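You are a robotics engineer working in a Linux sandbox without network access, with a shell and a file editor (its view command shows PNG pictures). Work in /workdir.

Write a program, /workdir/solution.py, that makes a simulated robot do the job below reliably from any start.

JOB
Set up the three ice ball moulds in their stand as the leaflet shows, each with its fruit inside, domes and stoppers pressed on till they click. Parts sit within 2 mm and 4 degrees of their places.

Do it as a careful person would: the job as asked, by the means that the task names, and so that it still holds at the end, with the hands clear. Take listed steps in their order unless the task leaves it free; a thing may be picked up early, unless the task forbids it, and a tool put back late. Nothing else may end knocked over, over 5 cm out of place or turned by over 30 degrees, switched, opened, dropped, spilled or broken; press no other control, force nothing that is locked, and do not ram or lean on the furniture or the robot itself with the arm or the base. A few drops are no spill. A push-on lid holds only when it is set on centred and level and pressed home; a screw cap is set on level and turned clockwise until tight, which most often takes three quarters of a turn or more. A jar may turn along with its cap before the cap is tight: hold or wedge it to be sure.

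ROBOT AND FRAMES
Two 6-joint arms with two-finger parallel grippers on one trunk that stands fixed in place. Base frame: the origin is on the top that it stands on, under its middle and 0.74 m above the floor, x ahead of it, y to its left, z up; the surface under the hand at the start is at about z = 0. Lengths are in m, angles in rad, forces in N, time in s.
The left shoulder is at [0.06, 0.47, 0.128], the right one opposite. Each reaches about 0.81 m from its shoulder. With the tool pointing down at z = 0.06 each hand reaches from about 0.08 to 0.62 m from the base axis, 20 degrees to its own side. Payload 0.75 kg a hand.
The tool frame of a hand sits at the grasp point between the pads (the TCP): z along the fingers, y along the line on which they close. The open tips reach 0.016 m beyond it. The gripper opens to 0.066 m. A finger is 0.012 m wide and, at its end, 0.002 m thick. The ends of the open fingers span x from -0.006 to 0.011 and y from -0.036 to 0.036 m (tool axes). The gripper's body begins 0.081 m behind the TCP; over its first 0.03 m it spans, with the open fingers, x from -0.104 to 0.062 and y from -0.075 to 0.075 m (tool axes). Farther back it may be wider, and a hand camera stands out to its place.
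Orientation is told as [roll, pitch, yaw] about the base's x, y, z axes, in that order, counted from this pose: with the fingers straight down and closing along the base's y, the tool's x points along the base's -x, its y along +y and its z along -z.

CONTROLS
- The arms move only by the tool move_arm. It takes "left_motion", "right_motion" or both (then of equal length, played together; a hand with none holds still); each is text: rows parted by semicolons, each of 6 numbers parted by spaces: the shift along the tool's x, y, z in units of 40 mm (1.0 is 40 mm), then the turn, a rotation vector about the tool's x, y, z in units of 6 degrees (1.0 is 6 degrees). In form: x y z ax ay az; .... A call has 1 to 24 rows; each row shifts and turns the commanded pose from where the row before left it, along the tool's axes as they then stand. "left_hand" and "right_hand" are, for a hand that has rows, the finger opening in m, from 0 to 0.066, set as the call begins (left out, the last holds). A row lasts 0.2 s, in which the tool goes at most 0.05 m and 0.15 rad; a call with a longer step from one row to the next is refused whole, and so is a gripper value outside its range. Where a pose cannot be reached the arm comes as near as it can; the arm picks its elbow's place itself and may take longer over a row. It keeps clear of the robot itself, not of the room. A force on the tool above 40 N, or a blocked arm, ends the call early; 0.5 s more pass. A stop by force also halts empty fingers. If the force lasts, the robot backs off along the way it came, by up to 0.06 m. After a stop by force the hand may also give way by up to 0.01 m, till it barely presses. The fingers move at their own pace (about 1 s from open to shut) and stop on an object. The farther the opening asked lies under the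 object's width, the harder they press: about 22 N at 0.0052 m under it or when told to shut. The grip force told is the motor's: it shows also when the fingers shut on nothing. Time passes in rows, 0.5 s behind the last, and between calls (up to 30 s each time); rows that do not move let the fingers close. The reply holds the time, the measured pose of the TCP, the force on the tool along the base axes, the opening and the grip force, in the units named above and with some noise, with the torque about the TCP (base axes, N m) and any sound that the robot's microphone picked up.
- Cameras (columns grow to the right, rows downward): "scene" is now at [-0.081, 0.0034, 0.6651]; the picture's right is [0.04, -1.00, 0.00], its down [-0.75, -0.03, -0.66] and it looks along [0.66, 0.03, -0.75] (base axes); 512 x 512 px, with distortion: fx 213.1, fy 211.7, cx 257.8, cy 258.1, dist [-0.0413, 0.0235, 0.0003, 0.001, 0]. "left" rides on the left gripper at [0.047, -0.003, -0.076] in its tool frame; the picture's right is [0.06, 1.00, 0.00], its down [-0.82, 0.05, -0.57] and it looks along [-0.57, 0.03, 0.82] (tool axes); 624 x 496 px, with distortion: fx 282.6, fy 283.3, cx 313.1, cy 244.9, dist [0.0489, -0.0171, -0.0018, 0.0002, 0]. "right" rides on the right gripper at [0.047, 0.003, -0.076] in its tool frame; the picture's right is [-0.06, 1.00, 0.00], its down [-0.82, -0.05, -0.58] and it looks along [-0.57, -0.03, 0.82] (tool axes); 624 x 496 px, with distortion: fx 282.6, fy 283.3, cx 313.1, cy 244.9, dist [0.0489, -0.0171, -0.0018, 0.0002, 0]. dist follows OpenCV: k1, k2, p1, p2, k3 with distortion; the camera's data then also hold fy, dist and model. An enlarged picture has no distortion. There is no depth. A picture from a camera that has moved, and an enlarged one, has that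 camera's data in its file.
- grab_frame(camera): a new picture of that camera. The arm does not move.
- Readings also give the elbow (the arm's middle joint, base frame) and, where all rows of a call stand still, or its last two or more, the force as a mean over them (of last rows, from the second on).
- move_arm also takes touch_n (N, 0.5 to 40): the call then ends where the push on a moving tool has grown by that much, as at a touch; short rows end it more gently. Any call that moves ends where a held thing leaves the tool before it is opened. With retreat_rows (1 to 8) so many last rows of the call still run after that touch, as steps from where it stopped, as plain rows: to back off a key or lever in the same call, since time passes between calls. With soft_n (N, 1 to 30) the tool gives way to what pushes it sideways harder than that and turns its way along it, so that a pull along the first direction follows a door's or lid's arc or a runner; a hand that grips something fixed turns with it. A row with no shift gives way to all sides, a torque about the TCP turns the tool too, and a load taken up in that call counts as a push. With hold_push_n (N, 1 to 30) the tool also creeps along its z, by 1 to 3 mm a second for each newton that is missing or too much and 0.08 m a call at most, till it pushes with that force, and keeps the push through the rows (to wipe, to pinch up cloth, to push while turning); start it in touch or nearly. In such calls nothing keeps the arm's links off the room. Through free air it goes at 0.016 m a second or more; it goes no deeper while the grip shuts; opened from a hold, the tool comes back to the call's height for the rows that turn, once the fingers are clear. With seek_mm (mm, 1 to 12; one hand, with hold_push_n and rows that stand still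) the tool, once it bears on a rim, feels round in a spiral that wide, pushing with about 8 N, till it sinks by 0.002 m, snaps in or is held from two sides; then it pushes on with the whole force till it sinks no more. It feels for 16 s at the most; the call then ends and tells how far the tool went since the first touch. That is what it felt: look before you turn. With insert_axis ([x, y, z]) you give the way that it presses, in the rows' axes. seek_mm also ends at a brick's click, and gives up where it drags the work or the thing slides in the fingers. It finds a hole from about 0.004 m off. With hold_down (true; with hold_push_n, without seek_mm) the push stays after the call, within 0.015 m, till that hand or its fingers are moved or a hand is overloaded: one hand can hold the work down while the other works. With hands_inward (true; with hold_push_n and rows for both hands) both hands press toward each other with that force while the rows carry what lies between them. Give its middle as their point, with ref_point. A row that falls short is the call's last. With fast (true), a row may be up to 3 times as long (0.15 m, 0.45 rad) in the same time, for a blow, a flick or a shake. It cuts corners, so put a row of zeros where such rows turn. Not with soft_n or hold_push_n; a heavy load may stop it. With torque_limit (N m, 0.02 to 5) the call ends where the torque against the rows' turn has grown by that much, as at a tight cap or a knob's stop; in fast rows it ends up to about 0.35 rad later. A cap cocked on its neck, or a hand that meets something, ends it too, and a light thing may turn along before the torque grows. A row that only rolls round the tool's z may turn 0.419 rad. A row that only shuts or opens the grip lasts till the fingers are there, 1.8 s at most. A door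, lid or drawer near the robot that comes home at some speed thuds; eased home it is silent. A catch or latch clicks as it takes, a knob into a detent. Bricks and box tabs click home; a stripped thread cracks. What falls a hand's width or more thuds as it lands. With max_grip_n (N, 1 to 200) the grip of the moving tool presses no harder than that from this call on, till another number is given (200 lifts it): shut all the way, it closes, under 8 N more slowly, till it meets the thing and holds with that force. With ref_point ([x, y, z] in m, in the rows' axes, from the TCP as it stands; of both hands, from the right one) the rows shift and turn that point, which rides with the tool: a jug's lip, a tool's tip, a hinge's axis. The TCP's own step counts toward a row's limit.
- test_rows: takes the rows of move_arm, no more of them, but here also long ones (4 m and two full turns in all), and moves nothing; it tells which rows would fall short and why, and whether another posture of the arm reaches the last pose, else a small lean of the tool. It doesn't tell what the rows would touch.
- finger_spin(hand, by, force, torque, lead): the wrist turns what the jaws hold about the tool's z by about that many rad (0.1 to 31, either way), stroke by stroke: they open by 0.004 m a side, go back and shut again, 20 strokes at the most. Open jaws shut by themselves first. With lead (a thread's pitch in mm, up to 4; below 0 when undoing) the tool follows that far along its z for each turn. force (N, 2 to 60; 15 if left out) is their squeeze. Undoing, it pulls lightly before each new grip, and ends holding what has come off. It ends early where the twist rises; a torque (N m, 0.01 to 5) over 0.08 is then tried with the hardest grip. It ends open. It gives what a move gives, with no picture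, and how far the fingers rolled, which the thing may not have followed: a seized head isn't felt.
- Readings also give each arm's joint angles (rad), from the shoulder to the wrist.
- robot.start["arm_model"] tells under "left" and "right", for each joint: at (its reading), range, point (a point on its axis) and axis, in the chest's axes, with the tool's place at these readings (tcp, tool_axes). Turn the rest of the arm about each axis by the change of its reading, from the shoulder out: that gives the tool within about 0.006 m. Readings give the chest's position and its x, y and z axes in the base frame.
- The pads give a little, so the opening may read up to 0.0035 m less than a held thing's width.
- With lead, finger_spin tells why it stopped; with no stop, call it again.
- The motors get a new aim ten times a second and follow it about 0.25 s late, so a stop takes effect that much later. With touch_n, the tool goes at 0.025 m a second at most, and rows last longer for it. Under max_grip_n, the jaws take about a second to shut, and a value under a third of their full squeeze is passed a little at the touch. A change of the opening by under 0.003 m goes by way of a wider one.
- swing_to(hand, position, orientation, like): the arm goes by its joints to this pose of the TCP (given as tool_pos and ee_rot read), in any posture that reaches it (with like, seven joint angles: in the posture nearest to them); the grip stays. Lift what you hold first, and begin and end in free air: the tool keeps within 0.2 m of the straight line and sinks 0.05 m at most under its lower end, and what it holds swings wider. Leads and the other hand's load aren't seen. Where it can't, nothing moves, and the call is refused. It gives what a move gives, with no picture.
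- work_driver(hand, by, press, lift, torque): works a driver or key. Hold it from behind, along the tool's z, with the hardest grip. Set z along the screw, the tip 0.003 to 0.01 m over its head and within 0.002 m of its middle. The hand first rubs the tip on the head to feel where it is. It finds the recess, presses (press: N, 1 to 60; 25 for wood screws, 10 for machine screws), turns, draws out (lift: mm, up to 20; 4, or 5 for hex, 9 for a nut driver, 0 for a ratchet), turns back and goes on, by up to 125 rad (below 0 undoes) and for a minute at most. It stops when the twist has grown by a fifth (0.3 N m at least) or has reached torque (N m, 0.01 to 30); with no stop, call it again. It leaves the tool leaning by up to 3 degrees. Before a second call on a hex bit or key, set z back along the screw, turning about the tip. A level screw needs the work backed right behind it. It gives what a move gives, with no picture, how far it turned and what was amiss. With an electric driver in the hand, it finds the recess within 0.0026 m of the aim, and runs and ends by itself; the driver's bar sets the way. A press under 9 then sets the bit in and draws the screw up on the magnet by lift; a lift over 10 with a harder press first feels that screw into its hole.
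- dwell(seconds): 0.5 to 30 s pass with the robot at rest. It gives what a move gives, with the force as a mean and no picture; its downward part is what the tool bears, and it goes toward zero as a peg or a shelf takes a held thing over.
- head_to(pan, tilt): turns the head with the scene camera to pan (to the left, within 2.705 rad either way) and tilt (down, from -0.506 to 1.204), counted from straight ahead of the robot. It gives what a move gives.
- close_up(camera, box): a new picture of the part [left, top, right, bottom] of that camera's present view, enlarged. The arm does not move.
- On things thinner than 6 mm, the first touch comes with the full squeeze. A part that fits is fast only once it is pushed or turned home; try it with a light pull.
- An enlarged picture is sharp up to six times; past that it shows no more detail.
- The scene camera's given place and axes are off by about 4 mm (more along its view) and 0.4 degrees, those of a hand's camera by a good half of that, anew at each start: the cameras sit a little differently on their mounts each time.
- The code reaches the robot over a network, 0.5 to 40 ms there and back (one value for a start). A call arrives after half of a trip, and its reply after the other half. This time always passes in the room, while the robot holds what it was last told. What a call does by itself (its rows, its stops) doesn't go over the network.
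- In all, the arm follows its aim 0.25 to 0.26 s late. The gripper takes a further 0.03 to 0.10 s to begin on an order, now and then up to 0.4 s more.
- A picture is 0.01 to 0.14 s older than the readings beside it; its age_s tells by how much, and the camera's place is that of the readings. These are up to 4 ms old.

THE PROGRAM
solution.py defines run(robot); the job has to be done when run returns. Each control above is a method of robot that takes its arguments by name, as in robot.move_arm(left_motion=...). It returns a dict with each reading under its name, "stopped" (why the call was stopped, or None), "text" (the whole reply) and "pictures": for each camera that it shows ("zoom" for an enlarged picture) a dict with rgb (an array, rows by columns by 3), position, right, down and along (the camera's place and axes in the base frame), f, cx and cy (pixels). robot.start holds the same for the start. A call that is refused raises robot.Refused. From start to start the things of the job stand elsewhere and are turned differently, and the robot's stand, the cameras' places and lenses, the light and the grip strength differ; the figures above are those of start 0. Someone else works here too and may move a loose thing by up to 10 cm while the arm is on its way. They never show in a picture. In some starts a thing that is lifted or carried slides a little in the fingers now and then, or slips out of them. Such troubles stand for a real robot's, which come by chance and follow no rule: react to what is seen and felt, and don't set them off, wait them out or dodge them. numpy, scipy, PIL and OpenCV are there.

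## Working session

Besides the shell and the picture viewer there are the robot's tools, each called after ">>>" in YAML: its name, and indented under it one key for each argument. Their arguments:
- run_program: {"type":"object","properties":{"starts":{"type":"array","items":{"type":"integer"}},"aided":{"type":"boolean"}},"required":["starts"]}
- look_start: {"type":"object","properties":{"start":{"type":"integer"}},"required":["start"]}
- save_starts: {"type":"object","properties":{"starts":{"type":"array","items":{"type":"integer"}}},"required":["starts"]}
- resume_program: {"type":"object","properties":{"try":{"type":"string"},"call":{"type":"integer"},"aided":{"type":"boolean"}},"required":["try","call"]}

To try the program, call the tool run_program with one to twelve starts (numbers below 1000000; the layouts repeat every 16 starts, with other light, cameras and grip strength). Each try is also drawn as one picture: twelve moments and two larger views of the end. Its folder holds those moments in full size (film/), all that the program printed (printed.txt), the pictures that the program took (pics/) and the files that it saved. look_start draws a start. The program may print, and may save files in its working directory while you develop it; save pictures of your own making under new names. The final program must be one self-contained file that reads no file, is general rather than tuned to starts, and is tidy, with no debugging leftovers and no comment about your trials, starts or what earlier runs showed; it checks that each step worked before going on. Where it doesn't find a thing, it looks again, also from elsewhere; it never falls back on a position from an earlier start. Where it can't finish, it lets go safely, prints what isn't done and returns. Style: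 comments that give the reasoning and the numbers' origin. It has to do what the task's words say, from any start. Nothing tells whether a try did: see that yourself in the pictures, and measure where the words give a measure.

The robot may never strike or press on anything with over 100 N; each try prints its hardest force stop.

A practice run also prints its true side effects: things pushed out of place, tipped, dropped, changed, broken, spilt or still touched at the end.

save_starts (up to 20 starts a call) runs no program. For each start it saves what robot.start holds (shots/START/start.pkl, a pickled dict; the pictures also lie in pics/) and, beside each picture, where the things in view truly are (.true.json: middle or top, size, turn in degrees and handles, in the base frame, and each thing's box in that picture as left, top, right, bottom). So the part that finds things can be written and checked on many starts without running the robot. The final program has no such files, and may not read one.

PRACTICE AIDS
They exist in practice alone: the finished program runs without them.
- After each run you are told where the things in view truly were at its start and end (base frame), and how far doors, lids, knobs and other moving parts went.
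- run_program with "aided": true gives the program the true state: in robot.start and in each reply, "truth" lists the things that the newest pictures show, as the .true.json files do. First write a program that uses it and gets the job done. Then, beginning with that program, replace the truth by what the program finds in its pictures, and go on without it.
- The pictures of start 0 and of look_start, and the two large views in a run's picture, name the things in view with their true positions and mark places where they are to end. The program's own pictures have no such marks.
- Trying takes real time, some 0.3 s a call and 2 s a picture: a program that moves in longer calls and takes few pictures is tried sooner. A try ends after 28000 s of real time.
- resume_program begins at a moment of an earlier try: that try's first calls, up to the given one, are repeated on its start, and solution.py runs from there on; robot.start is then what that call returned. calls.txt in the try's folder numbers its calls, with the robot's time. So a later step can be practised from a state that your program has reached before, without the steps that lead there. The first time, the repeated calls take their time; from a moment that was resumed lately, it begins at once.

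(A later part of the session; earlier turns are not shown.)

```bash
cd /workdir/dev/src; cat a_base.py b_vision.py
```

```text
import collections
import contextlib
import copy
import itertools

import cv2
import numpy as np
from scipy.optimize import least_squares
from scipy.spatial.transform import Rotation

MM = 0.001
DEG = np.pi / 180
UP = np.array([0.0, 0.0, 1.0])
TOOL_DOWN = np.diag([-1.0, 1.0, -1.0])    # the tool's axes at roll = pitch = yaw = 0


class Trouble(Exception):
    """A step did not work; the caller looks again and retries."""


# ---------------------------------------------------------------- poses (4 x 4, base frame)

def unit(vector):
    vector = np.asarray(vector, float)
    return vector / np.maximum(np.linalg.norm(vector, axis=-1, keepdims=True), 1e-12)


def turn(rotation_vector):
    return cv2.Rodrigues(np.asarray(rotation_vector, float))[0]


def turn_vector(rotation):
    return Rotation.from_matrix(rotation).as_rotvec()


def pose_of(position=(0, 0, 0), rotation=np.eye(3)):
    pose = np.eye(4)
    pose[:3, :3], pose[:3, 3] = rotation, position
    return pose


def inverse(pose):
    return pose_of(-pose[:3, :3].T @ pose[:3, 3], pose[:3, :3].T)


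def apply(pose, points):
    return np.asarray(points) @ pose[:3, :3].T + pose[:3, 3]


def shifted(pose, shift):
    return pose_of(pose[:3, 3] + shift, pose[:3, :3])


def angle_between(a, b):
    return np.arctan2(np.linalg.norm(np.cross(a, b)), np.dot(a, b))


def turn_onto(a, b):
    """The shortest rotation that takes direction a to direction b."""
    normal = np.cross(a, b)
    if np.linalg.norm(normal) < 1e-9:
        normal = np.cross(a, [0.6, 0.8, 0.1])
    return turn(unit(normal) * angle_between(a, b))


def gap_between(a, b):
    """Distance and angle between two poses."""
    return np.linalg.norm(a[:3, 3] - b[:3, 3]), np.linalg.norm(turn_vector(a[:3, :3].T @ b[:3, :3]))


def blend(a, b, share):
    rotation = a[:3, :3] @ turn(share * turn_vector(a[:3, :3].T @ b[:3, :3]))
    return pose_of(a[:3, 3] + share * (b[:3, 3] - a[:3, 3]), rotation)


def heading(azimuth):
    return np.array([np.cos(azimuth), np.sin(azimuth), 0.0])


def circle(count):
    """Points on the unit circle about z."""
    angles = np.arange(count) * 2 * np.pi / count
    return np.c_[np.cos(angles), np.sin(angles), np.zeros(count)]


def wrapped(angle):
    return (angle + np.pi) % (2 * np.pi) - np.pi

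# ---------------------------------------------------------------- pictures

def ramp(values, low, high):
    return np.clip((values - low) / (high - low), 0, 1)


def sample(image, pixels):
    """The image's values at pixels of any shape (..., 2), interpolated."""
    flat = pixels.reshape(-1, pixels.shape[-2], 2).astype(np.float32)
    values = cv2.remap(image, flat[..., 0], flat[..., 1], cv2.INTER_LINEAR, borderMode=cv2.BORDER_REPLICATE)
    return values.reshape(pixels.shape[:-1] + image.shape[2:])


def camera_pose(picture):
    axes = np.column_stack([picture["right"], picture["down"], picture["along"]])
    return pose_of(picture["position"], Rotation.from_matrix(axes).as_matrix())


class Lens:
    """A pinhole camera at a pose (x right, y down, z along the view)."""

    def __init__(self, picture, pose):
        self.pose, self.focal = pose, picture["f"]
        self.centre = np.array([picture["cx"], picture["cy"]])
        self.size = np.array(np.shape(picture["rgb"])[1::-1])

    @property
    def eye(self):
        return self.pose[:3, 3]

    def project(self, points):
        local = (np.asarray(points) - self.eye) @ self.pose[:3, :3]
        return local[..., :2] / np.maximum(local[..., 2:], 0.005) * self.focal + self.centre

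    def rays(self, pixels):
        flat = (np.asarray(pixels, float) - self.centre) / self.focal
        return unit(np.concatenate([flat, np.ones_like(flat[..., :1])], axis=-1)) @ self.pose[:3, :3].T

    def on_level(self, pixels, height):
        rays = self.rays(pixels)
        return self.eye + rays * (height - self.eye[2]) / np.minimum(rays[..., 2:], -0.05)

    def scale(self, point):
        """Pixels per metre at a point."""
        return self.focal / max((point - self.eye) @ self.pose[:3, 2], 0.02)

    def box_around(self, points):
        pixels = self.project(points)
        corners = np.clip([pixels.min(axis=0), pixels.max(axis=0)], 0, self.size)
        return [int(value) for value in corners.ravel()]


class View(Lens):
    """An enlarged picture (these have no distortion), with what is derived from it."""

    def __init__(self, picture, pose):
        super().__init__(picture, pose)
        self.rgb = cv2.GaussianBlur(np.asarray(picture["rgb"], np.float32), (0, 0), 0.8)
        self.hidden = self.blank()        # pixels that show the fingers or the thing they hold
        self.hidden[:2] = self.hidden[-2:] = self.hidden[:, :2] = self.hidden[:, -2:] = 1
        self.cues = {}

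    def in_frame(self, frame):
        """The same picture, for things whose poses are told in that frame."""
        view = copy.copy(self)
        view.pose = inverse(frame) @ self.pose
        return view

    def blank(self):
        return np.zeros(self.rgb.shape[:2], np.uint8)

    def cover(self, hulls, grow=0):
        """The mask of convex bodies, each given by points in the base frame."""
        mask = self.blank()
        for points in hulls:
            pixels = np.clip(self.project(points), -4000, 4000)
            cv2.fillConvexPoly(mask, cv2.convexHull(np.round(pixels * 8).astype(np.int32)), 1, shift=3)
        return cv2.dilate(mask, np.ones((2 * grow + 1,) * 2)) if grow else mask

    def cue(self, name):
        """An image that is higher, by about 1, on things of that sort than around them."""
        if name not in self.cues:
            self.cues[name] = self.make_cue(name).astype(np.float32)
        return self.cues[name]

    def make_cue(self, name):
        # Ratios of the channels hardly change with shade and exposure. Wood has a redness of
        # about 0.25 and a yellowness of 0.35; pink 0.7 and -0.3; blue -0.45 for both; teal -0.9 and 0.
        red, green, blue = np.moveaxis(np.log(self.rgb + 12), 2, 0)
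        redness, yellowness = red - green, green - blue
        if name == "blue":
            return ramp(-redness - 2 * yellowness, -0.2, 0.6) * ramp(redness, 0.4, 0.15)
        if name == "pink":
            return ramp(redness - 1.5 * yellowness, 0.05, 0.5) * ramp(redness, -0.05, 0.12)
        if name == "teal":
            return ramp(-redness, -0.05, 0.45)
        if name == "red":
            return ramp(redness, 0.4, 0.9)
        if name == "yellow":
            return 4 * yellowness
        if name == "grey":
            return 4 * (blue - red)
        return {"bright": 6, "dark": -2}[name] * np.log(self.rgb.mean(axis=2) + 12)

    def patches(self, colour, reach):
        """The mask of what has a silicone part's colour (pink takes in the cherry too)."""
        if colour == "pink":
            return (self.cue("pink") > 0.6).astype(np.uint8)
        hue, saturation, value = np.moveaxis(cv2.cvtColor(self.rgb, cv2.COLOR_RGB2HSV), 2, 0)
        low, high = (199, 255) if colour == "blue" else (135, 199)
        sure = ((hue >= low) & (hue < high) & (saturation * value > 0.22 * (value + 30))).astype(np.uint8)
        # A wall seen at a glancing angle mirrors the wood and turns greyish.
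        near = cv2.distanceTransform(1 - sure, cv2.DIST_L2, 3) < reach
        return sure | (near & (self.cue(colour) > 0.3) & (saturation < 0.35))


# ---------------------------------------------------------------- shapes

class Edges:
    """Points on a body's visible edges, in its frame, with a step `across` each edge.

    The cue, if any, falls in that direction. Edges that are not `bold` have close neighbours, and
    are looked for only when the pose is nearly right.
    """

    def __init__(self, points, tangents, across=None, cue=None, bold=False, text=0):
        self.points, self.tangents, self.across = points, tangents, across
        self.cue, self.bold, self.text = cue, bold, text

    def only(self, keep):
        across = None if self.across is None else self.across[keep]
        return Edges(self.points[keep], self.tangents[keep], across, self.cue, self.bold, self.text)

    def moved(self, pose):
        across = None if self.across is None else self.across @ pose[:3, :3].T
        return Edges(apply(pose, self.points), self.tangents @ pose[:3, :3].T, across,
                     self.cue, self.bold, self.text)


class Solid:
    """A body of revolution about z, from its profile: (radius, height) in mm, foot first.

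    `creases` names the corners of the profile that show as lines. A flat face catches more light
    than the wall beside it: 1 means that it gets darker outward there, -1 inward, 0 either way.
    """

    GRID = 0.1 * MM

    def __init__(self, profile, creases):
        self.profile = np.array(profile, float) * MM
        self.radius, self.height = self.profile.max(axis=0)
        self.middle = UP * self.height / 2
        rings = [r * circle(32) + z * UP for r, z in self.profile]
        self.hulls = [np.vstack(pair) for pair, rise in zip(zip(rings, rings[1:]), np.diff(self.profile[:, 1]))
                      if rise > 0]
        spokes = [circle(int(np.clip(self.profile[k, 0] / (0.45 * MM), 20, 56))) for k in creases]
        self.crease_points = np.vstack([self.profile[k, 0] * out + self.profile[k, 1] * UP
                                        for k, out in zip(creases, spokes)])
        self.crease_tangents = np.cross(UP, np.vstack(spokes))
        self.crease_shade = np.vstack([sense * out for sense, out in zip(creases.values(), spokes)])
        # The cross-section, a little shrunk, tells whether a line of sight passes through the body.
        half = np.zeros((900, 400), np.uint8)
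        cv2.fillPoly(half, [np.round(self.profile / self.GRID).astype(np.int32)], 1)
        self.section = cv2.erode(np.hstack([half[:, :0:-1], half]), np.ones((5, 5)), borderValue=0)[:, 399:]

    def blocks(self, points, directions, distances):
        """Whether the lines from the points along the directions meet the body."""
        along = points[:, None] + directions[:, None] * distances[None, :, None]
        row = np.clip(along[..., 2] / self.GRID, 0, 899).astype(int)
        column = np.clip(np.hypot(along[..., 0], along[..., 1]) / self.GRID, 0, 399).astype(int)
        return self.section[row, column].any(axis=1)

    def grazed(self, eye):
        """Points where the view grazes the smooth flanks, and the tangents there."""
        points, tangents = [np.zeros((0, 3))], [np.zeros((0, 3))]
        distance, azimuth = np.hypot(eye[0], eye[1]), np.arctan2(eye[1], eye[0])
        for foot, run in zip(self.profile, np.diff(self.profile, axis=0)):
            length = np.linalg.norm(run)
            if run[1] <= 0 or length < 2.5 * MM:
                continue
            cosine = (run[1] * foot[0] - run[0] * (foot[1] - eye[2])) / (run[1] * distance + 1e-12)
            if abs(cosine) < 1:
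                count = int(length / (1.5 * MM))
                spots = foot + run * (np.arange(count)[:, None] + 0.5) / count
                for out in (heading(azimuth + np.arccos(cosine)), heading(azimuth - np.arccos(cosine))):
                    points.append(spots[:, :1] * out + spots[:, 1:] * UP)
                    tangents.append(np.tile(unit(run[0] * out + run[1] * UP), (count, 1)))
        return np.vstack(points), np.vstack(tangents)

    def edges(self, eye, cue):
        """The outline, with the cue falling across it, and the edges within it, as seen from eye."""
        points, tangents = self.grazed(eye)
        shade = np.vstack([np.zeros_like(points), self.crease_shade])
        points, tangents = np.vstack([points, self.crease_points]), np.vstack([tangents, self.crease_tangents])
        size = 2.3 * max(self.radius, self.height / 2)
        seen = ~self.blocks(points, unit(eye - points), np.linspace(0.4 * MM, size, 70))
        points, tangents, shade = points[seen], tangents[seen], shade[seen]
        sight = unit(points - eye)
        across = unit(np.cross(sight, tangents))
        depths = np.linspace(-size, size, 121)
        ahead, behind = (self.blocks(points + sign * 0.9 * MM * across, sight, depths) for sign in (1, -1))
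        across[ahead] *= -1
        return [Edges(points, tangents, across, cue, bold=True).only(ahead != behind),
                Edges(points, tangents, shade, "bright", bold=True).only(ahead & behind & shade.any(axis=1)),
                Edges(points, tangents).only(ahead & behind & ~shade.any(axis=1))]

    def placed(self, pose):
        return [apply(pose, hull) for hull in self.hulls]


class Ball:
    """A fruit; like a Solid, its frame sits at its foot."""

    def __init__(self, diameter):
        self.radius, self.height = diameter * MM / 2, diameter * MM
        self.middle = UP * self.radius
        self.shell = np.vstack([np.cos(rise) * circle(20) + np.sin(rise) * UP
                                for rise in np.linspace(-1.4, 1.4, 11)]) * self.radius + self.middle

    def edges(self, eye, cue):
        frame = turn_onto(UP, eye - self.middle)
        out, sine = circle(40) @ frame.T, self.radius / np.linalg.norm(eye - self.middle)
        points = self.middle + self.radius * (out * np.sqrt(max(0, 1 - sine ** 2)) + frame[:, 2] * sine)
        return [Edges(points, np.cross(frame[:, 2], out), out, cue, bold=True)]

    def placed(self, pose):
        return [apply(pose, self.shell)]


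# The parts' sizes were measured in close pictures of them.
CUP = Solid([(0, 0), (27, 0), (28.5, 1.5), (28.5, 36), (26.6, 36), (25, 34.4), (25, 28), (24, 28),
             (22.2, 18.8), (17, 11), (9.2, 5.8), (0, 4)], creases={1: 1, 2: 0, 3: 1, 4: -1})
DOME = Solid([(0, 26), (17, 17), (22.8, 0), (24.3, 1.5), (24.3, 7), (28.5, 7), (28.5, 16), (23.5, 16),
              (21.4, 20.2), (18.7, 23.5), (15.2, 26.1), (11, 28), (11, 41), (6.2, 41), (5.2, 40),
              (5.2, 27), (0, 27)], creases={2: -1, 3: 0, 5: 1, 6: 1, 7: -1, 12: 1, 14: -1})
STOPPER = Solid([(0, 0), (3.9, 0), (4.9, 1), (4.9, 8.8), (8.8, 8.8), (8.8, 20.8), (7.6, 23), (0, 23)],
                creases={1: 1, 2: 0, 4: 1, 5: 0, 6: 1})
# What a cup becomes once the dome, and then the stopper, has clicked on.
MOULD = [(0, 0), (27, 0), (28.5, 1.5), (28.5, 36), (28.5, 45), (23.5, 45), (21.4, 49.2), (18.7, 52.5),
         (15.2, 55.1), (11, 57), (11, 70)]
JOINED = {"dome": Solid(MOULD + [(6.2, 70), (5.2, 69), (5.2, 56), (0, 56)],
                        creases={1: 1, 2: 0, 3: 0, 4: 1, 5: -1, 10: 1, 12: -1}),
          "stopper": Solid(MOULD + [(8.8, 70), (8.8, 82), (7.6, 84.2), (0, 84.2)],
                           creases={1: 1, 2: 0, 3: 0, 4: 1, 5: -1, 10: 1, 12: 0, 13: 1})}
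OPEN_NECKED = (DOME, JOINED["dome"])


# ---------------------------------------------------------------- fitting shapes to pictures

def locate_edges(view, pose, edges, reach):
    """Search up to `reach` pixels across each edge point for the picture's edge.

    Returns the points in sight, their normals in the picture, the pixels found, and how
    convincing each is, from 0 to 1.
    """
    placed = edges.moved(pose)
    pixels = view.project(placed.points)
    inside = ((pixels > 0) & (pixels < view.size - 1)).all(axis=1)
    inside[inside] = view.hidden[pixels[inside, 1].astype(int), pixels[inside, 0].astype(int)] == 0
    if not inside.any():
        return np.zeros((0, 3)), np.zeros((0, 2)), np.zeros((0, 2)), np.zeros(0)
    placed, pixels = placed.only(inside), pixels[inside]
    along = unit(view.project(placed.points + 0.1 * MM * placed.tangents) - pixels)
    normals = along[:, ::-1] * [1, -1]
    steps = np.arange(-reach - 3, reach + 4.0)
    if edges.cue:
        outward = view.project(placed.points + 0.1 * MM * placed.across) - pixels
        normals *= np.where((outward * normals).sum(axis=1) < 0, -1, 1)[:, None]
    lines = pixels[:, None] + normals[:, None] * steps[:, None]
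    colours = (sample(view.rgb, lines + along[:, None]) + sample(view.rgb, lines - along[:, None])) / 2
    slopes = np.linalg.norm(colours[:, 2:] - colours[:, :-2], axis=2)
    strength = slopes[:, 2:-2] / (colours[:, 3:-3].mean(axis=2) + 60)
    strength = strength / (strength + 0.08)
    strength *= (slopes[:, 2:-2] >= slopes[:, 1:-3]) & (slopes[:, 2:-2] >= slopes[:, 3:-1])
    if edges.cue:
        cue = view.cue(edges.cue)
        if edges.text:                    # fill in the letters, which would pass for a label's edge
            letter = int(np.clip(edges.text * view.scale(placed.points[0]), 1, 15)) * 2 + 1
            cue = cv2.morphologyEx(cue, cv2.MORPH_CLOSE, np.ones((letter, letter)))
        levels = sample(cue, lines)
        strength *= np.clip(2 * (levels[:, :-6] - levels[:, 6:]), 0.3 if reach < 4 else 0, 1)
    strength *= sample(view.hidden, lines[:, 3:-3]) == 0
    rows = np.arange(len(pixels))
    best = np.argmax(strength * np.exp(-0.6 * (steps[3:-3] / reach) ** 2), axis=1)
    before, peak, after = (slopes[rows, best + k] for k in (1, 2, 3))
    offsets = steps[best + 3] + np.clip(0.5 * (after - before) / np.maximum(2 * peak - before - after, 1e-6), -1, 1)
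    return edges.points[inside], normals, pixels + normals * offsets[:, None], ramp(strength[rows, best], 0.15, 0.6)


def refine(view, pose, edges_of, pivot, spread, reaches, prior=None):
    """Move a body until its edges lie on the picture's.

    edges_of(eye) gives the edges seen from a point of the body's frame. `spread` holds the
    deviations to be expected from the prior pose: of the pivot's place along the base axes, and
    of the turn about them. Returns the pose and the information (inverse covariance) on it.
    """
    prior = pose if prior is None else prior
    stiffness = 1 / np.square(spread)
    information = np.diag(stiffness)
    for reach in reaches:
        groups = [edges for edges in edges_of(apply(inverse(pose), view.eye)) if edges.bold or reach <= 6]
        points, normals, found, trust = map(np.concatenate, zip(*(
            locate_edges(view, pose, edges, reach) for edges in groups)))
        for narrow in (1.0, 0.6, 0.4):
            world, centre = apply(pose, points), apply(pose, pivot)
            local = (world - view.eye) @ view.pose[:3, :3]
            misses = ((found - view.project(world)) * normals).sum(axis=1)
            pull = np.c_[normals, -(normals * local[:, :2]).sum(axis=1) / local[:, 2]]
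            pull = (pull * view.focal / local[:, 2:]) @ view.pose[:3, :3].T
            slopes = np.c_[pull, np.cross(world - centre, pull)]
            # Neighbouring points err alike, so each counts as if it were a pixel or two off.
            weights = trust / (1 + (misses / (narrow * reach * 0.7)) ** 2) ** 2 / max(1.0, reach / 4) ** 2
            drift = np.r_[centre - apply(prior, pivot), turn_vector(pose[:3, :3] @ prior[:3, :3].T)]
            information = slopes.T @ (slopes * weights[:, None]) + np.diag(stiffness)
            step = np.linalg.solve(information, slopes.T @ (weights * misses) - stiffness * drift)
            rotation = turn(step[3:]) @ pose[:3, :3]
            pose = pose_of(centre + step[:3] - rotation @ pivot, rotation)
    return pose, information


def support(view, pose, edges, within=1.0):
    """For each edge point in sight, how well the picture bears it out, from 0 to 1."""
    points, normals, found, trust = locate_edges(view, pose, edges, 3)
    misses = ((found - view.project(apply(pose, points))) * normals).sum(axis=1)
    return trust * np.exp(-0.5 * (misses / within) ** 2)


def narrowing(reach):
    """Search widths from `reach` pixels down to 2."""
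    widths = [int(np.clip(reach, 3, 40))]
    while widths[-1] > 3:
        widths.append(max(3, int(widths[-1] * 0.62)))
    return widths + [2, 2]
```

```bash
cd /workdir/dev/src; cat b_vision2.py
```

```text
# ---------------------------------------------------------------- the stand

# The leaflet: from the robot's left, blue takes the cherry, pink the melon ball, teal the grape.
COLOURS = ("blue", "pink", "teal")
# The stand's frame lies on the table under its middle, with x pointing away from the labels.
SOCKETS = {colour: np.array([5, y, 10]) * MM for colour, y in zip(COLOURS, (76, 0, -76))}
PLATE_HALF, PLATE_TOP = np.array([46.5, 115.5]) * MM, 10 * MM
RING = Solid([(28.9, 0), (32.45, 0), (32.45, 14), (29.9, 14), (28.9, 13), (28.9, 0)], creases={2: 1, 4: -1})
Body = collections.namedtuple("Body", "solid colour pose")         # its pose is in the stand's frame
RINGS = [Body(RING, None, pose_of(socket)) for socket in SOCKETS.values()]
LABEL_HALF = np.array([7, 28]) * MM


def label_middle(colour):
    return np.array([-37 * MM, SOCKETS[colour][1], 10.4 * MM])


def rectangle(middle, half):
    return middle + np.array([[1, 1, 0], [-1, 1, 0], [-1, -1, 0], [1, -1, 0]]) * [half[0], half[1], 0]


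def polygon_edges(corners, spacing, **kind):
    """The edges of a level polygon whose corners run anticlockwise."""
    points, tangents = [], []
    for start, end in zip(corners, np.roll(corners, -1, axis=0)):
        count = int(np.linalg.norm(end - start) / spacing)
        points.append(start + (end - start) * np.linspace(0, 1, count + 2)[1:-1, None])
        tangents.append(np.tile(unit(end - start), (count, 1)))
    points, tangents = np.vstack(points), np.vstack(tangents)
    return Edges(points, tangents, np.cross(tangents, UP), **kind)


def unblocked(points, eye, bodies):
    """Which of the points no body hides from the eye."""
    clear = np.ones(len(points), bool)
    for body in bodies:
        local = apply(inverse(body.pose), points)
        near = clear & (np.hypot(local[:, 0], local[:, 1]) < 0.09)
        sight = unit(apply(inverse(body.pose), eye) - local[near])
        clear[near] = ~body.solid.blocks(local[near], sight, np.arange(0, 0.1, 1.5 * MM))
    return clear


def stand_edges(eye, mounted):
    """The edges of the stand, and of the bodies mounted in it."""
    groups = [(None, polygon_edges(rectangle(label_middle(colour), LABEL_HALF), 2.2 * MM,
                                   cue=colour, bold=True, text=1.6 * MM)) for colour in COLOURS]
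    plate = polygon_edges(rectangle(np.zeros(3), PLATE_HALF), 9 * MM, cue="grey")
    # The plate is bevelled: its outline is the upper bevel on the far sides, the lower on the near.
    turned_away = ((eye - plate.points) * plate.across).sum(axis=1) < 0
    plate.points[:, 2] = np.where(turned_away, 8.7 * MM, 2.2 * MM)
    groups.append((None, plate))
    out = circle(40)
    for ring in RINGS:
        # A ring's top is brighter than its walls and the shade at their feet.
        outer, inner = (apply(ring.pose, (r * out + z * UP) * MM) for r, z in ((32.55, 14), (29, 12.5)))
        wall_in_sight = (unit(inner - eye) * out).sum(axis=1) > 0.12
        groups += [(ring, Edges(outer, np.cross(UP, out), out, "bright")),
                   (ring, Edges(inner, np.cross(UP, out), -out, "bright").only(wall_in_sight))]
    for body in mounted:
        groups += [(body, edges.moved(body.pose)) for edges in body.solid.edges(apply(inverse(body.pose), eye), body.colour)]
    return [edges.only(unblocked(edges.points, eye, [body for body in RINGS + mounted if body is not owner]))
            for owner, edges in groups]


def fit_stand(view, guess, mounted, spread, reach):
    """The stand's pose near a guess, the information on it, and how well the picture bears it out."""
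    groups = stand_edges(apply(inverse(guess), view.eye), mounted)
    pivot = label_middle("pink")
    widths = narrowing(reach * view.scale(guess[:3, 3]))
    rough, _ = refine(view, guess, lambda eye: groups, pivot, spread, [width for width in widths if width > 4])
    groups = stand_edges(apply(inverse(rough), view.eye), mounted)
    fits = []
    # The labels lie on one line, which leaves the turn about it to the finer edges: try several.
    for rock in np.array([0, -1, 1]) * min(spread[4], 3 * DEG):
        start = rough @ pose_of(pivot, turn([0, rock, 0])) @ pose_of(-pivot)
        pose, information = refine(view, start, lambda eye: groups, pivot, spread, (5, 4, 3, 2, 2), guess)
        borne = np.concatenate([support(view, pose, edges) for edges in groups])
        fits.append((pose, information, borne.sum() / (len(borne) + 30)))
    return max(fits, key=lambda fit: fit[2])


def fit_stand_widely(view, guess, mounted):
    """The stand's pose, and the fit's quality, where the camera may be some degrees and centimetres off."""
    fits = []
    for shift in np.vstack([np.zeros(3), 0.018 * circle(6), 0.036 * circle(10)]):
        pose, _, _ = fit_stand(view, shifted(guess, shift), mounted, [0.012] * 3 + [0.06] * 3, 0.018)
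        pose, _, quality = fit_stand(view, pose, mounted, [0.006] * 3 + [0.03] * 3, 0.005)
        fits.append((pose, quality))
        if quality > 0.55:
            break
    return max(fits, key=lambda fit: fit[1])


# ---------------------------------------------------------------- the fingers

# One finger in the tool frame, with y counted outward from its pad: the corners of the tip, and
# the lines that run back from them (measured in the hand cameras' pictures).
TIP_FRONT, TIP_BACK = np.array([8.0, 0.3, 16]) * MM, np.array([-1.75, 0, 16]) * MM
BACK_LINE, OUTER_LINE = np.array([-20.45, 5.7, -56]) * MM, np.array([5.8, 15, -31]) * MM
TIPS = np.array([3, 0, 16]) * MM                     # the point between the fingertips


def both_fingers(points, opening):
    points = np.asarray(points) + [0, opening / 2, 0]
    return points, points * [1, -1, 1]


def finger_hulls(opening):
    return both_fingers([TIP_FRONT, TIP_BACK, TIP_BACK + 1.3 * BACK_LINE, TIP_FRONT + 1.3 * OUTER_LINE,
                         np.array([14, 60, -45]) * MM, np.array([-20, 60, -55]) * MM], opening)


def finger_edges(opening):
    lines = [(np.array([7.5, 0, 16]) * MM, np.array([-9.25, 0, 0]) * MM, [0, -1, 0], np.linspace(0.2, 0.8, 8)),
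             (TIP_BACK, BACK_LINE, [0, -1, 0], np.linspace(0.05, 0.9, 25)),
             (np.array([8.3, 0.6, 16]) * MM, OUTER_LINE, [1, 0, 1], np.linspace(0.05, 0.9, 25))]
    points = np.vstack([start + run * shares[:, None] for start, run, _, shares in lines])
    tangents = np.vstack([np.tile(unit(run), (len(shares), 1)) for _, run, _, shares in lines])
    across = np.vstack([np.tile(unit(out), (len(shares), 1)) for _, _, out, shares in lines])
    return Edges(np.vstack(both_fingers(points, opening)), np.vstack(both_fingers(tangents, 0)),
                 np.vstack(both_fingers(across, 0)), "dark", bold=True)


# ---------------------------------------------------------------- loose parts

FRUITS = {"blue": ("cherry", 22), "pink": ("melon ball", 24), "teal": ("grape", 20)}       # diameters, mm
SHAPES = {"cup": CUP, "dome": DOME, "stopper": STOPPER}
BOARD_TOP = 11 * MM


def axes_at(tilt, count):
    return [np.sin(tilt * DEG) * out + np.cos(tilt * DEG) * UP for out in circle(count)]


# How a part may come to rest: standing, leaning on a board's edge, on its side, or on its head.
LEANING = axes_at(13, 6) + axes_at(24, 10)
RESTING_AXES = {"cup": [UP] + LEANING + axes_at(90, 10) + [-UP],
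                "dome": [UP] + LEANING + axes_at(85, 8) + axes_at(125, 8) + [-UP],
                "stopper": [UP] + axes_at(90, 18) + [-UP]}
ASKEW_AXES = [UP] + LEANING + axes_at(37, 14) + axes_at(50, 16)
# The areas that their outlines can have, seen from any side (square metres).
AREAS = {"cup": (1500e-6, 5200e-6), "dome": (1100e-6, 4200e-6), "stopper": (130e-6, 620e-6)}


class Part:
    """One of the twelve things to be set up."""

    def __init__(self, kind, colour):
        self.kind, self.colour = kind, colour
        if kind == "fruit":
            self.name, self.shape = FRUITS[colour][0], Ball(FRUITS[colour][1])
            self.cue = "red" if self.name == "cherry" else "yellow"
        else:
            self.name, self.shape, self.cue = f"{colour} {kind}", SHAPES[kind], colour
        self.pose = None                  # where it lies, if that is known
        self.lost_at = None               # where it last left sight or the hand
        self.missed_at = []               # where a hand's camera has looked for it in vain
        self.grasps = []                  # the tool's poses in the tries so far
        self.snags = 0                    # how often the fingers have not got round it
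        self.grip = None                  # how it is to be taken, or is held
        self.clicked = False              # whether it has snapped home
        self.doubted = False              # whether it has been checked again since it last grew

    @property
    def middle(self):
        return apply(self.pose, self.shape.middle)

    def edges(self, eye):
        return self.shape.edges(eye, self.cue)

    def borne_out(self, view, pose):
        """Support of the outline, and of the edges within it."""
        outline, *inner = [support(view, pose, edges) for edges in self.edges(apply(inverse(pose), view.eye))]
        return outline, np.concatenate(inner + [np.zeros(0)])


def lowest(shape, pose):
    return min(hull[:, 2].min() for hull in shape.placed(pose))


def centroid(mask):
    moments = cv2.moments(mask, True)
    return np.array([moments["m10"], moments["m01"]]) / max(moments["m00"], 1)


def overlap(a, b):
    return np.count_nonzero(a & b) / max(np.count_nonzero(a | b), 1)


def blobs(view, mask):
    """Each connected patch of the mask, holes filled."""
    mask = cv2.morphologyEx(mask & ~view.hidden, cv2.MORPH_OPEN, np.ones((3, 3)))
    for contour in cv2.findContours(mask, cv2.RETR_EXTERNAL, cv2.CHAIN_APPROX_SIMPLE)[0]:
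        if cv2.contourArea(contour) > 40:
            yield cv2.drawContours(view.blank(), [contour], 0, 1, -1) & ~view.hidden


def lumps(blob, size):
    """The thickest parts of a blob, each cut to that radius: parts of one colour may touch in the view."""
    depth = cv2.distanceTransform(blob, cv2.DIST_L2, 5)
    for _ in range(3):
        _, deepest, _, centre = cv2.minMaxLoc(depth)
        if deepest > 0.4 * size:
            yield blob & cv2.circle(np.zeros_like(blob), centre, int(size), 1, -1)
            cv2.circle(depth, centre, int(max(size, 1.3 * deepest)), 0, -1)


def true_area(view, blob, height):
    """The blob's area square to the line of sight, if it is at that height."""
    pixel = centroid(blob)
    return np.count_nonzero(blob) * (view.rays(pixel) @ view.pose[:3, 2]) / view.scale(view.on_level(pixel, height)) ** 2


def is_cherry(view, blob):
    """A cherry is a deeper red than the pink silicone, without its bluish tinge."""
    core = cv2.erode(blob, np.ones((3, 3)))
    red, green, blue = np.median(np.log(view.rgb[(core if core.any() else blob) > 0] + 12), axis=0)
    return (red - green) + 2 * (green - blue) > 0.8


def judge_part(view, blob, part, pose, floor):
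    """About 1.3 where the part in this pose explains the blob well, under 1 where it does not."""
    outline, inner = part.borne_out(view, pose)
    unlikely = (0.1 * (pose[2, 2] < 0.7 and part.kind != "stopper")          # knocked over
                + 15 * max(0, abs(lowest(part.shape, pose) - floor) - 0.012))      # sunk in or afloat
    return (overlap(view.cover(part.shape.placed(pose)) & ~view.hidden, blob) - unlikely
            + 0.3 * outline.sum() / (len(outline) + 1) + 0.5 * (inner - 0.3).sum() / (len(outline) + 20))


def fit_part(view, blob, part, floor, depth_spread):
    """The pose, resting at about the floor's height, in which the part explains the blob best, as (score, pose)."""
    shape, middle, starts = part.shape, centroid(blob), []
    for axis in RESTING_AXES[part.kind]:
        pose = pose_of(rotation=turn_onto(UP, axis))
        pose = shifted(pose, UP * (floor - lowest(shape, pose)))
        centre = apply(pose, shape.middle)
        pose = shifted(pose, view.on_level(middle, centre[2]) - centre)
        seen_at = centroid(view.cover(shape.placed(pose)) & ~view.hidden)
        pose = shifted(pose, view.on_level(middle, centre[2]) - view.on_level(seen_at, centre[2]))
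        starts.append((overlap(view.cover(shape.placed(pose)) & ~view.hidden, blob) + 0.1 * (axis[2] > 0.7), pose))
    starts.sort(key=lambda start: -start[0])
    size = shape.radius * view.scale(starts[0][1][:3, 3])
    # First each pose is only shifted, which cannot go far astray; the best may then turn too.
    fits = []
    for _, pose in [start for start in starts if start[0] > starts[0][0] - 0.2][:20]:
        groups = part.edges(apply(inverse(pose), view.eye))
        pose, _ = refine(view, pose, lambda eye: groups, shape.middle, [0.015, 0.015, depth_spread] + [0.2 * DEG] * 3,
                         narrowing(0.15 * size + 3)[:-2])
        fits.append((judge_part(view, blob, part, pose, floor), pose))
    for _, pose in sorted(fits, key=lambda fit: -fit[0])[:4]:
        # A stopper can stand only straight.
        tilt = 3 * DEG if abs(pose[2, 2]) > 0.9 and part.kind == "stopper" else 12 * DEG
        pose, _ = refine(view, pose, part.edges, shape.middle, [0.015, 0.015, depth_spread, tilt, tilt, 15 * DEG],
                         [int(0.1 * size) + 4] + narrowing(0.1 * size + 3))
        fits.append((judge_part(view, blob, part, pose, floor), pose))
    return max(fits, key=lambda fit: fit[0])


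def fit_fruit(view, pixel, part, floor, depth_spread):
    """The fruit fitted near a pixel, as (score, pose); the score is low where it is not this fruit."""
    ball = part.shape
    pose = pose_of(view.on_level(pixel, ball.radius + floor) - ball.middle)
    size = ball.radius * view.scale(pose[:3, 3])
    pose, _ = refine(view, pose, part.edges, ball.middle, [0.01, 0.01, depth_spread] + [DEG] * 3,
                     narrowing(0.4 * size + 2))
    return judge_fruit(view, pose, part), pose


def judge_fruit(view, pose, part, by_hue=True):
    """From 0 to 1, how well the picture shows the fruit there. In a cup, its hue takes on the cup's."""
    disc = view.cover(part.shape.placed(pose))
    rim = max(3, int(0.2 * part.shape.radius * view.scale(pose[:3, 3])))
    inside = cv2.erode(disc, np.ones((rim, rim))) & ~view.hidden
    around = cv2.dilate(disc, np.ones((3 * rim, 3 * rim))) & ~cv2.dilate(disc, np.ones((rim, rim))) & ~view.hidden
    if np.count_nonzero(inside) < 20 or np.count_nonzero(around) < 10:
        return 0.0
    cue = view.cue(part.cue)
    # Its brighter half may be glare, but the cue must be high all over the rest, which rules out
    # the boards' hollow rings and the wood's grain.
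    glare = view.rgb[inside > 0, 1] > np.median(view.rgb[inside > 0, 1])
    filled = ramp(np.percentile(cue[inside > 0][~glare], 20) - np.median(cue[around > 0]), 0.1, 0.6)
    redness = np.percentile(np.log((view.rgb[inside > 0, 0] + 12) / (view.rgb[inside > 0, 1] + 12)), 85)
    hue_fits = {"cherry": ramp(redness, 0.7, 1.0) * is_cherry(view, inside), "melon ball": ramp(redness, 0.0, 0.2),
                "grape": ramp(redness, 0.3, 0.1)}[part.name] if by_hue else 1
    outline = part.borne_out(view, pose)[0]
    return float(filled * hue_fits * outline.sum() / max(len(outline), 20))


def spots_of(view, name, size):
    """Pixels where the cue stands out in a spot of about that radius, best first."""
    cue = view.cue(name)
    spot = cv2.GaussianBlur(cue, (0, 0), 0.45 * size) - cv2.GaussianBlur(cue, (0, 0), 1.2 * size)
    peaks = (spot >= cv2.dilate(spot, np.ones((int(size) * 2 + 1,) * 2))) & (spot > 0.15) & (view.hidden == 0)
    rows, columns = np.nonzero(peaks)
    return np.c_[columns, rows][np.argsort(-spot[rows, columns])]


def sightings(view, part, floors_at, depth_spread, focus):
    """All convincing fits of the part, as (score, part, pose).

    floors_at(place) gives the heights at which it may rest there, none where it isn't looked for.
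    `focus` is a point at about its distance.
    """
    fits = []
    if part.kind == "fruit":
        spots = spots_of(view, part.cue, part.shape.radius * view.scale(focus))
        spots = [(spot, floors_at(view.on_level(spot, 15 * MM))) for spot in spots]
        for spot, floors in [(spot, floors) for spot, floors in spots if floors][:8]:
            fits.append(fit_fruit(view, spot, part, floors[0], depth_spread))
        return [(score, part, pose) for score, pose in fits if score > 0.3]
    least, most = AREAS[part.kind]
    size = 1.05 * np.hypot(part.shape.radius, part.shape.height / 2)

    def fitted(blob):
        return [fit_part(view, blob, part, floor, depth_spread) for floor in floors_at(view.on_level(centroid(blob), 20 * MM))
                if least < true_area(view, blob, floor + 15 * MM) < most]

    for blob in blobs(view, view.patches(part.colour, 0.008 * view.scale(focus))):
        area = true_area(view, blob, 20 * MM)
        if not (part.colour == "pink" and area < 700e-6 and is_cherry(view, blob)):
            whole = fitted(blob)
            fits += whole
            if max((score for score, _ in whole), default=0) < 1.15 and 1.5 * least < area < 2.5 * most:
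                for lump in lumps(blob, size * view.scale(view.on_level(centroid(blob), 20 * MM))):
                    fits += [(score - 0.05, pose) for score, pose in fitted(lump)]
    return [(score, part, pose) for score, pose in fits if score > 0.9]


def hole_depth(view, shape, pose):
    """How much darker the hole in its neck is than the neck's top: 0 if stopped, 0.5 and more if open."""
    rings = [apply(pose, radius * circle(24) + shape.height * UP) for radius in (2.5 * MM, 8.5 * MM)]
    hole, top = np.median(sample(view.rgb.max(axis=2), view.project(rings)), axis=1)
    return 1 - hole / (top + 1)


def askew_poses(view, part, seat, coloured, backdrop):
    """The likeliest poses of a cup or dome that has missed its seat, by the patch of its colour.

    It stands on the rim, or dips into the seat by up to 50 degrees with its middle hardly raised.
    """
    shape, poses = part.shape, []
    around = Ball(shape.height / MM + 56)
    near = view.cover(around.placed(shifted(seat, shape.middle - around.middle))) & ~view.hidden
    if shape in OPEN_NECKED:              # its dark hole stands out better than its outline
        mark, spots = shape.height * UP, spots_of(view, "dark", 5 * MM * view.scale(seat[:3, 3]))
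        pixels = [pixel for pixel in spots if near[pixel[1], pixel[0]]][:4]
    else:
        mark, pixels = shape.middle, [centroid(coloured & near & ~backdrop)]
    near &= coloured | ~view.cover(RING.placed(pose_of(SOCKETS[part.colour])))        # the ring may hide its foot
    for pixel, axis, rise in itertools.product(pixels, ASKEW_AXES, (3 * MM, 12 * MM)):
        pose = shifted(seat, shape.middle + rise * UP) @ pose_of(rotation=turn_onto(UP, axis)) @ pose_of(-shape.middle)
        poses.append(shifted(pose, view.on_level(pixel, apply(pose, mark)[2]) - apply(pose, mark)))

    def likeness(pose):
        alike = overlap((view.cover(shape.placed(pose)) | backdrop) & near, coloured & near)
        return alike + (0.3 * min(hole_depth(view, shape, pose), 0.5) if shape in OPEN_NECKED else 0)

    return sorted([pose for pose in poses if gap_between(pose, seat)[0] < 0.035], key=likeness)[-14:]


def fit_on_seat(view, part, seat, mounted):
    """The pose of a part that sits in its seat or lies askew on it, or None; all in the stand's frame."""
    if part.kind == "fruit":
        pose, _ = refine(view, seat, part.edges, part.shape.middle, [0.004, 0.004, 0.002] + [DEG] * 3, narrowing(14))
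        dbg('   fruit', judge_fruit(view, pose, part, by_hue=False))  #DBG
        return pose if judge_fruit(view, pose, part, by_hue=False) > 0.2 else None
    alike = [body for body in mounted if body.colour == part.colour]
    if part.kind == "stopper":
        # It hardly shows against its dome, but it covers the hole. Unpressed, it stands a little proud.
        stopped = any(hole_depth(view, body.solid, body.pose) < 0.35 for body in alike)
        return shifted(seat, 3.5 * MM * UP) if stopped else None
    label = rectangle(label_middle(part.colour), LABEL_HALF)
    backdrop = view.cover([label] + [hull for body in alike for hull in body.solid.placed(body.pose)])
    backdrop = cv2.erode(backdrop, np.ones((3, 3)))
    coloured = view.patches(part.colour, 0.008 * view.scale(seat[:3, 3]))

    def edges_at(pose):
        """Against its mould or label, its outline shows only by light and shade."""
        eye = apply(inverse(pose), view.eye)
        outline, *inner = [edges.only(unblocked(apply(pose, edges.points), view.eye, RINGS)) for edges in part.edges(eye)]
        merges = sample(backdrop, view.project(apply(pose, outline.points))) > 0
        return [outline.only(~merges), Edges(outline.points, outline.tangents).only(merges)] + inner

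    def score(pose):
        outline, *rest = [support(view, pose, edges, 1.5) for edges in edges_at(pose)]
        rest, body = np.concatenate(rest), view.cover(part.shape.placed(pose))
        inside = cv2.erode(body, np.ones((5, 5))) & ~view.hidden
        stray = 1 - np.count_nonzero(inside & coloured) / max(np.count_nonzero(inside), 1)
        whole = ramp(stray, 0.45, 0.25) if part.kind == "cup" else ramp(stray, 0.2, 0.08)
        if part.shape in OPEN_NECKED:
            whole *= ramp(hole_depth(view, part.shape, pose), 0.2, 0.4)
        return whole * (0.6 * outline.sum() / (len(outline) + 5) + 0.4 * rest.sum() / (len(rest) + 5))

    def fitted(pose):
        for reaches in (narrowing(4 * MM * view.scale(seat[:3, 3]))[:-2], (4, 3, 2), (3, 2)):
            groups = edges_at(pose)
            pose, _ = refine(view, pose, lambda eye: groups, part.shape.middle, [0.004] * 3 + [6 * DEG] * 3, reaches)
        return score(pose), pose

    fits = [fitted(seat)]
    if fits[0][0] < 0.6 or np.greater(gap_between(fits[0][1], seat), (3 * MM, 4 * DEG)).any():
        # Of many tries, one is bound to fit a little better by chance.
        fits += [(quality - 0.08, pose) for quality, pose in map(fitted, askew_poses(view, part, seat, coloured, backdrop))]
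    quality, pose = max(fits, key=lambda fit: fit[0])
    dbg('   on seat', fits[0][0], quality)  #DBG
    return pose if quality > 0.4 else None
```

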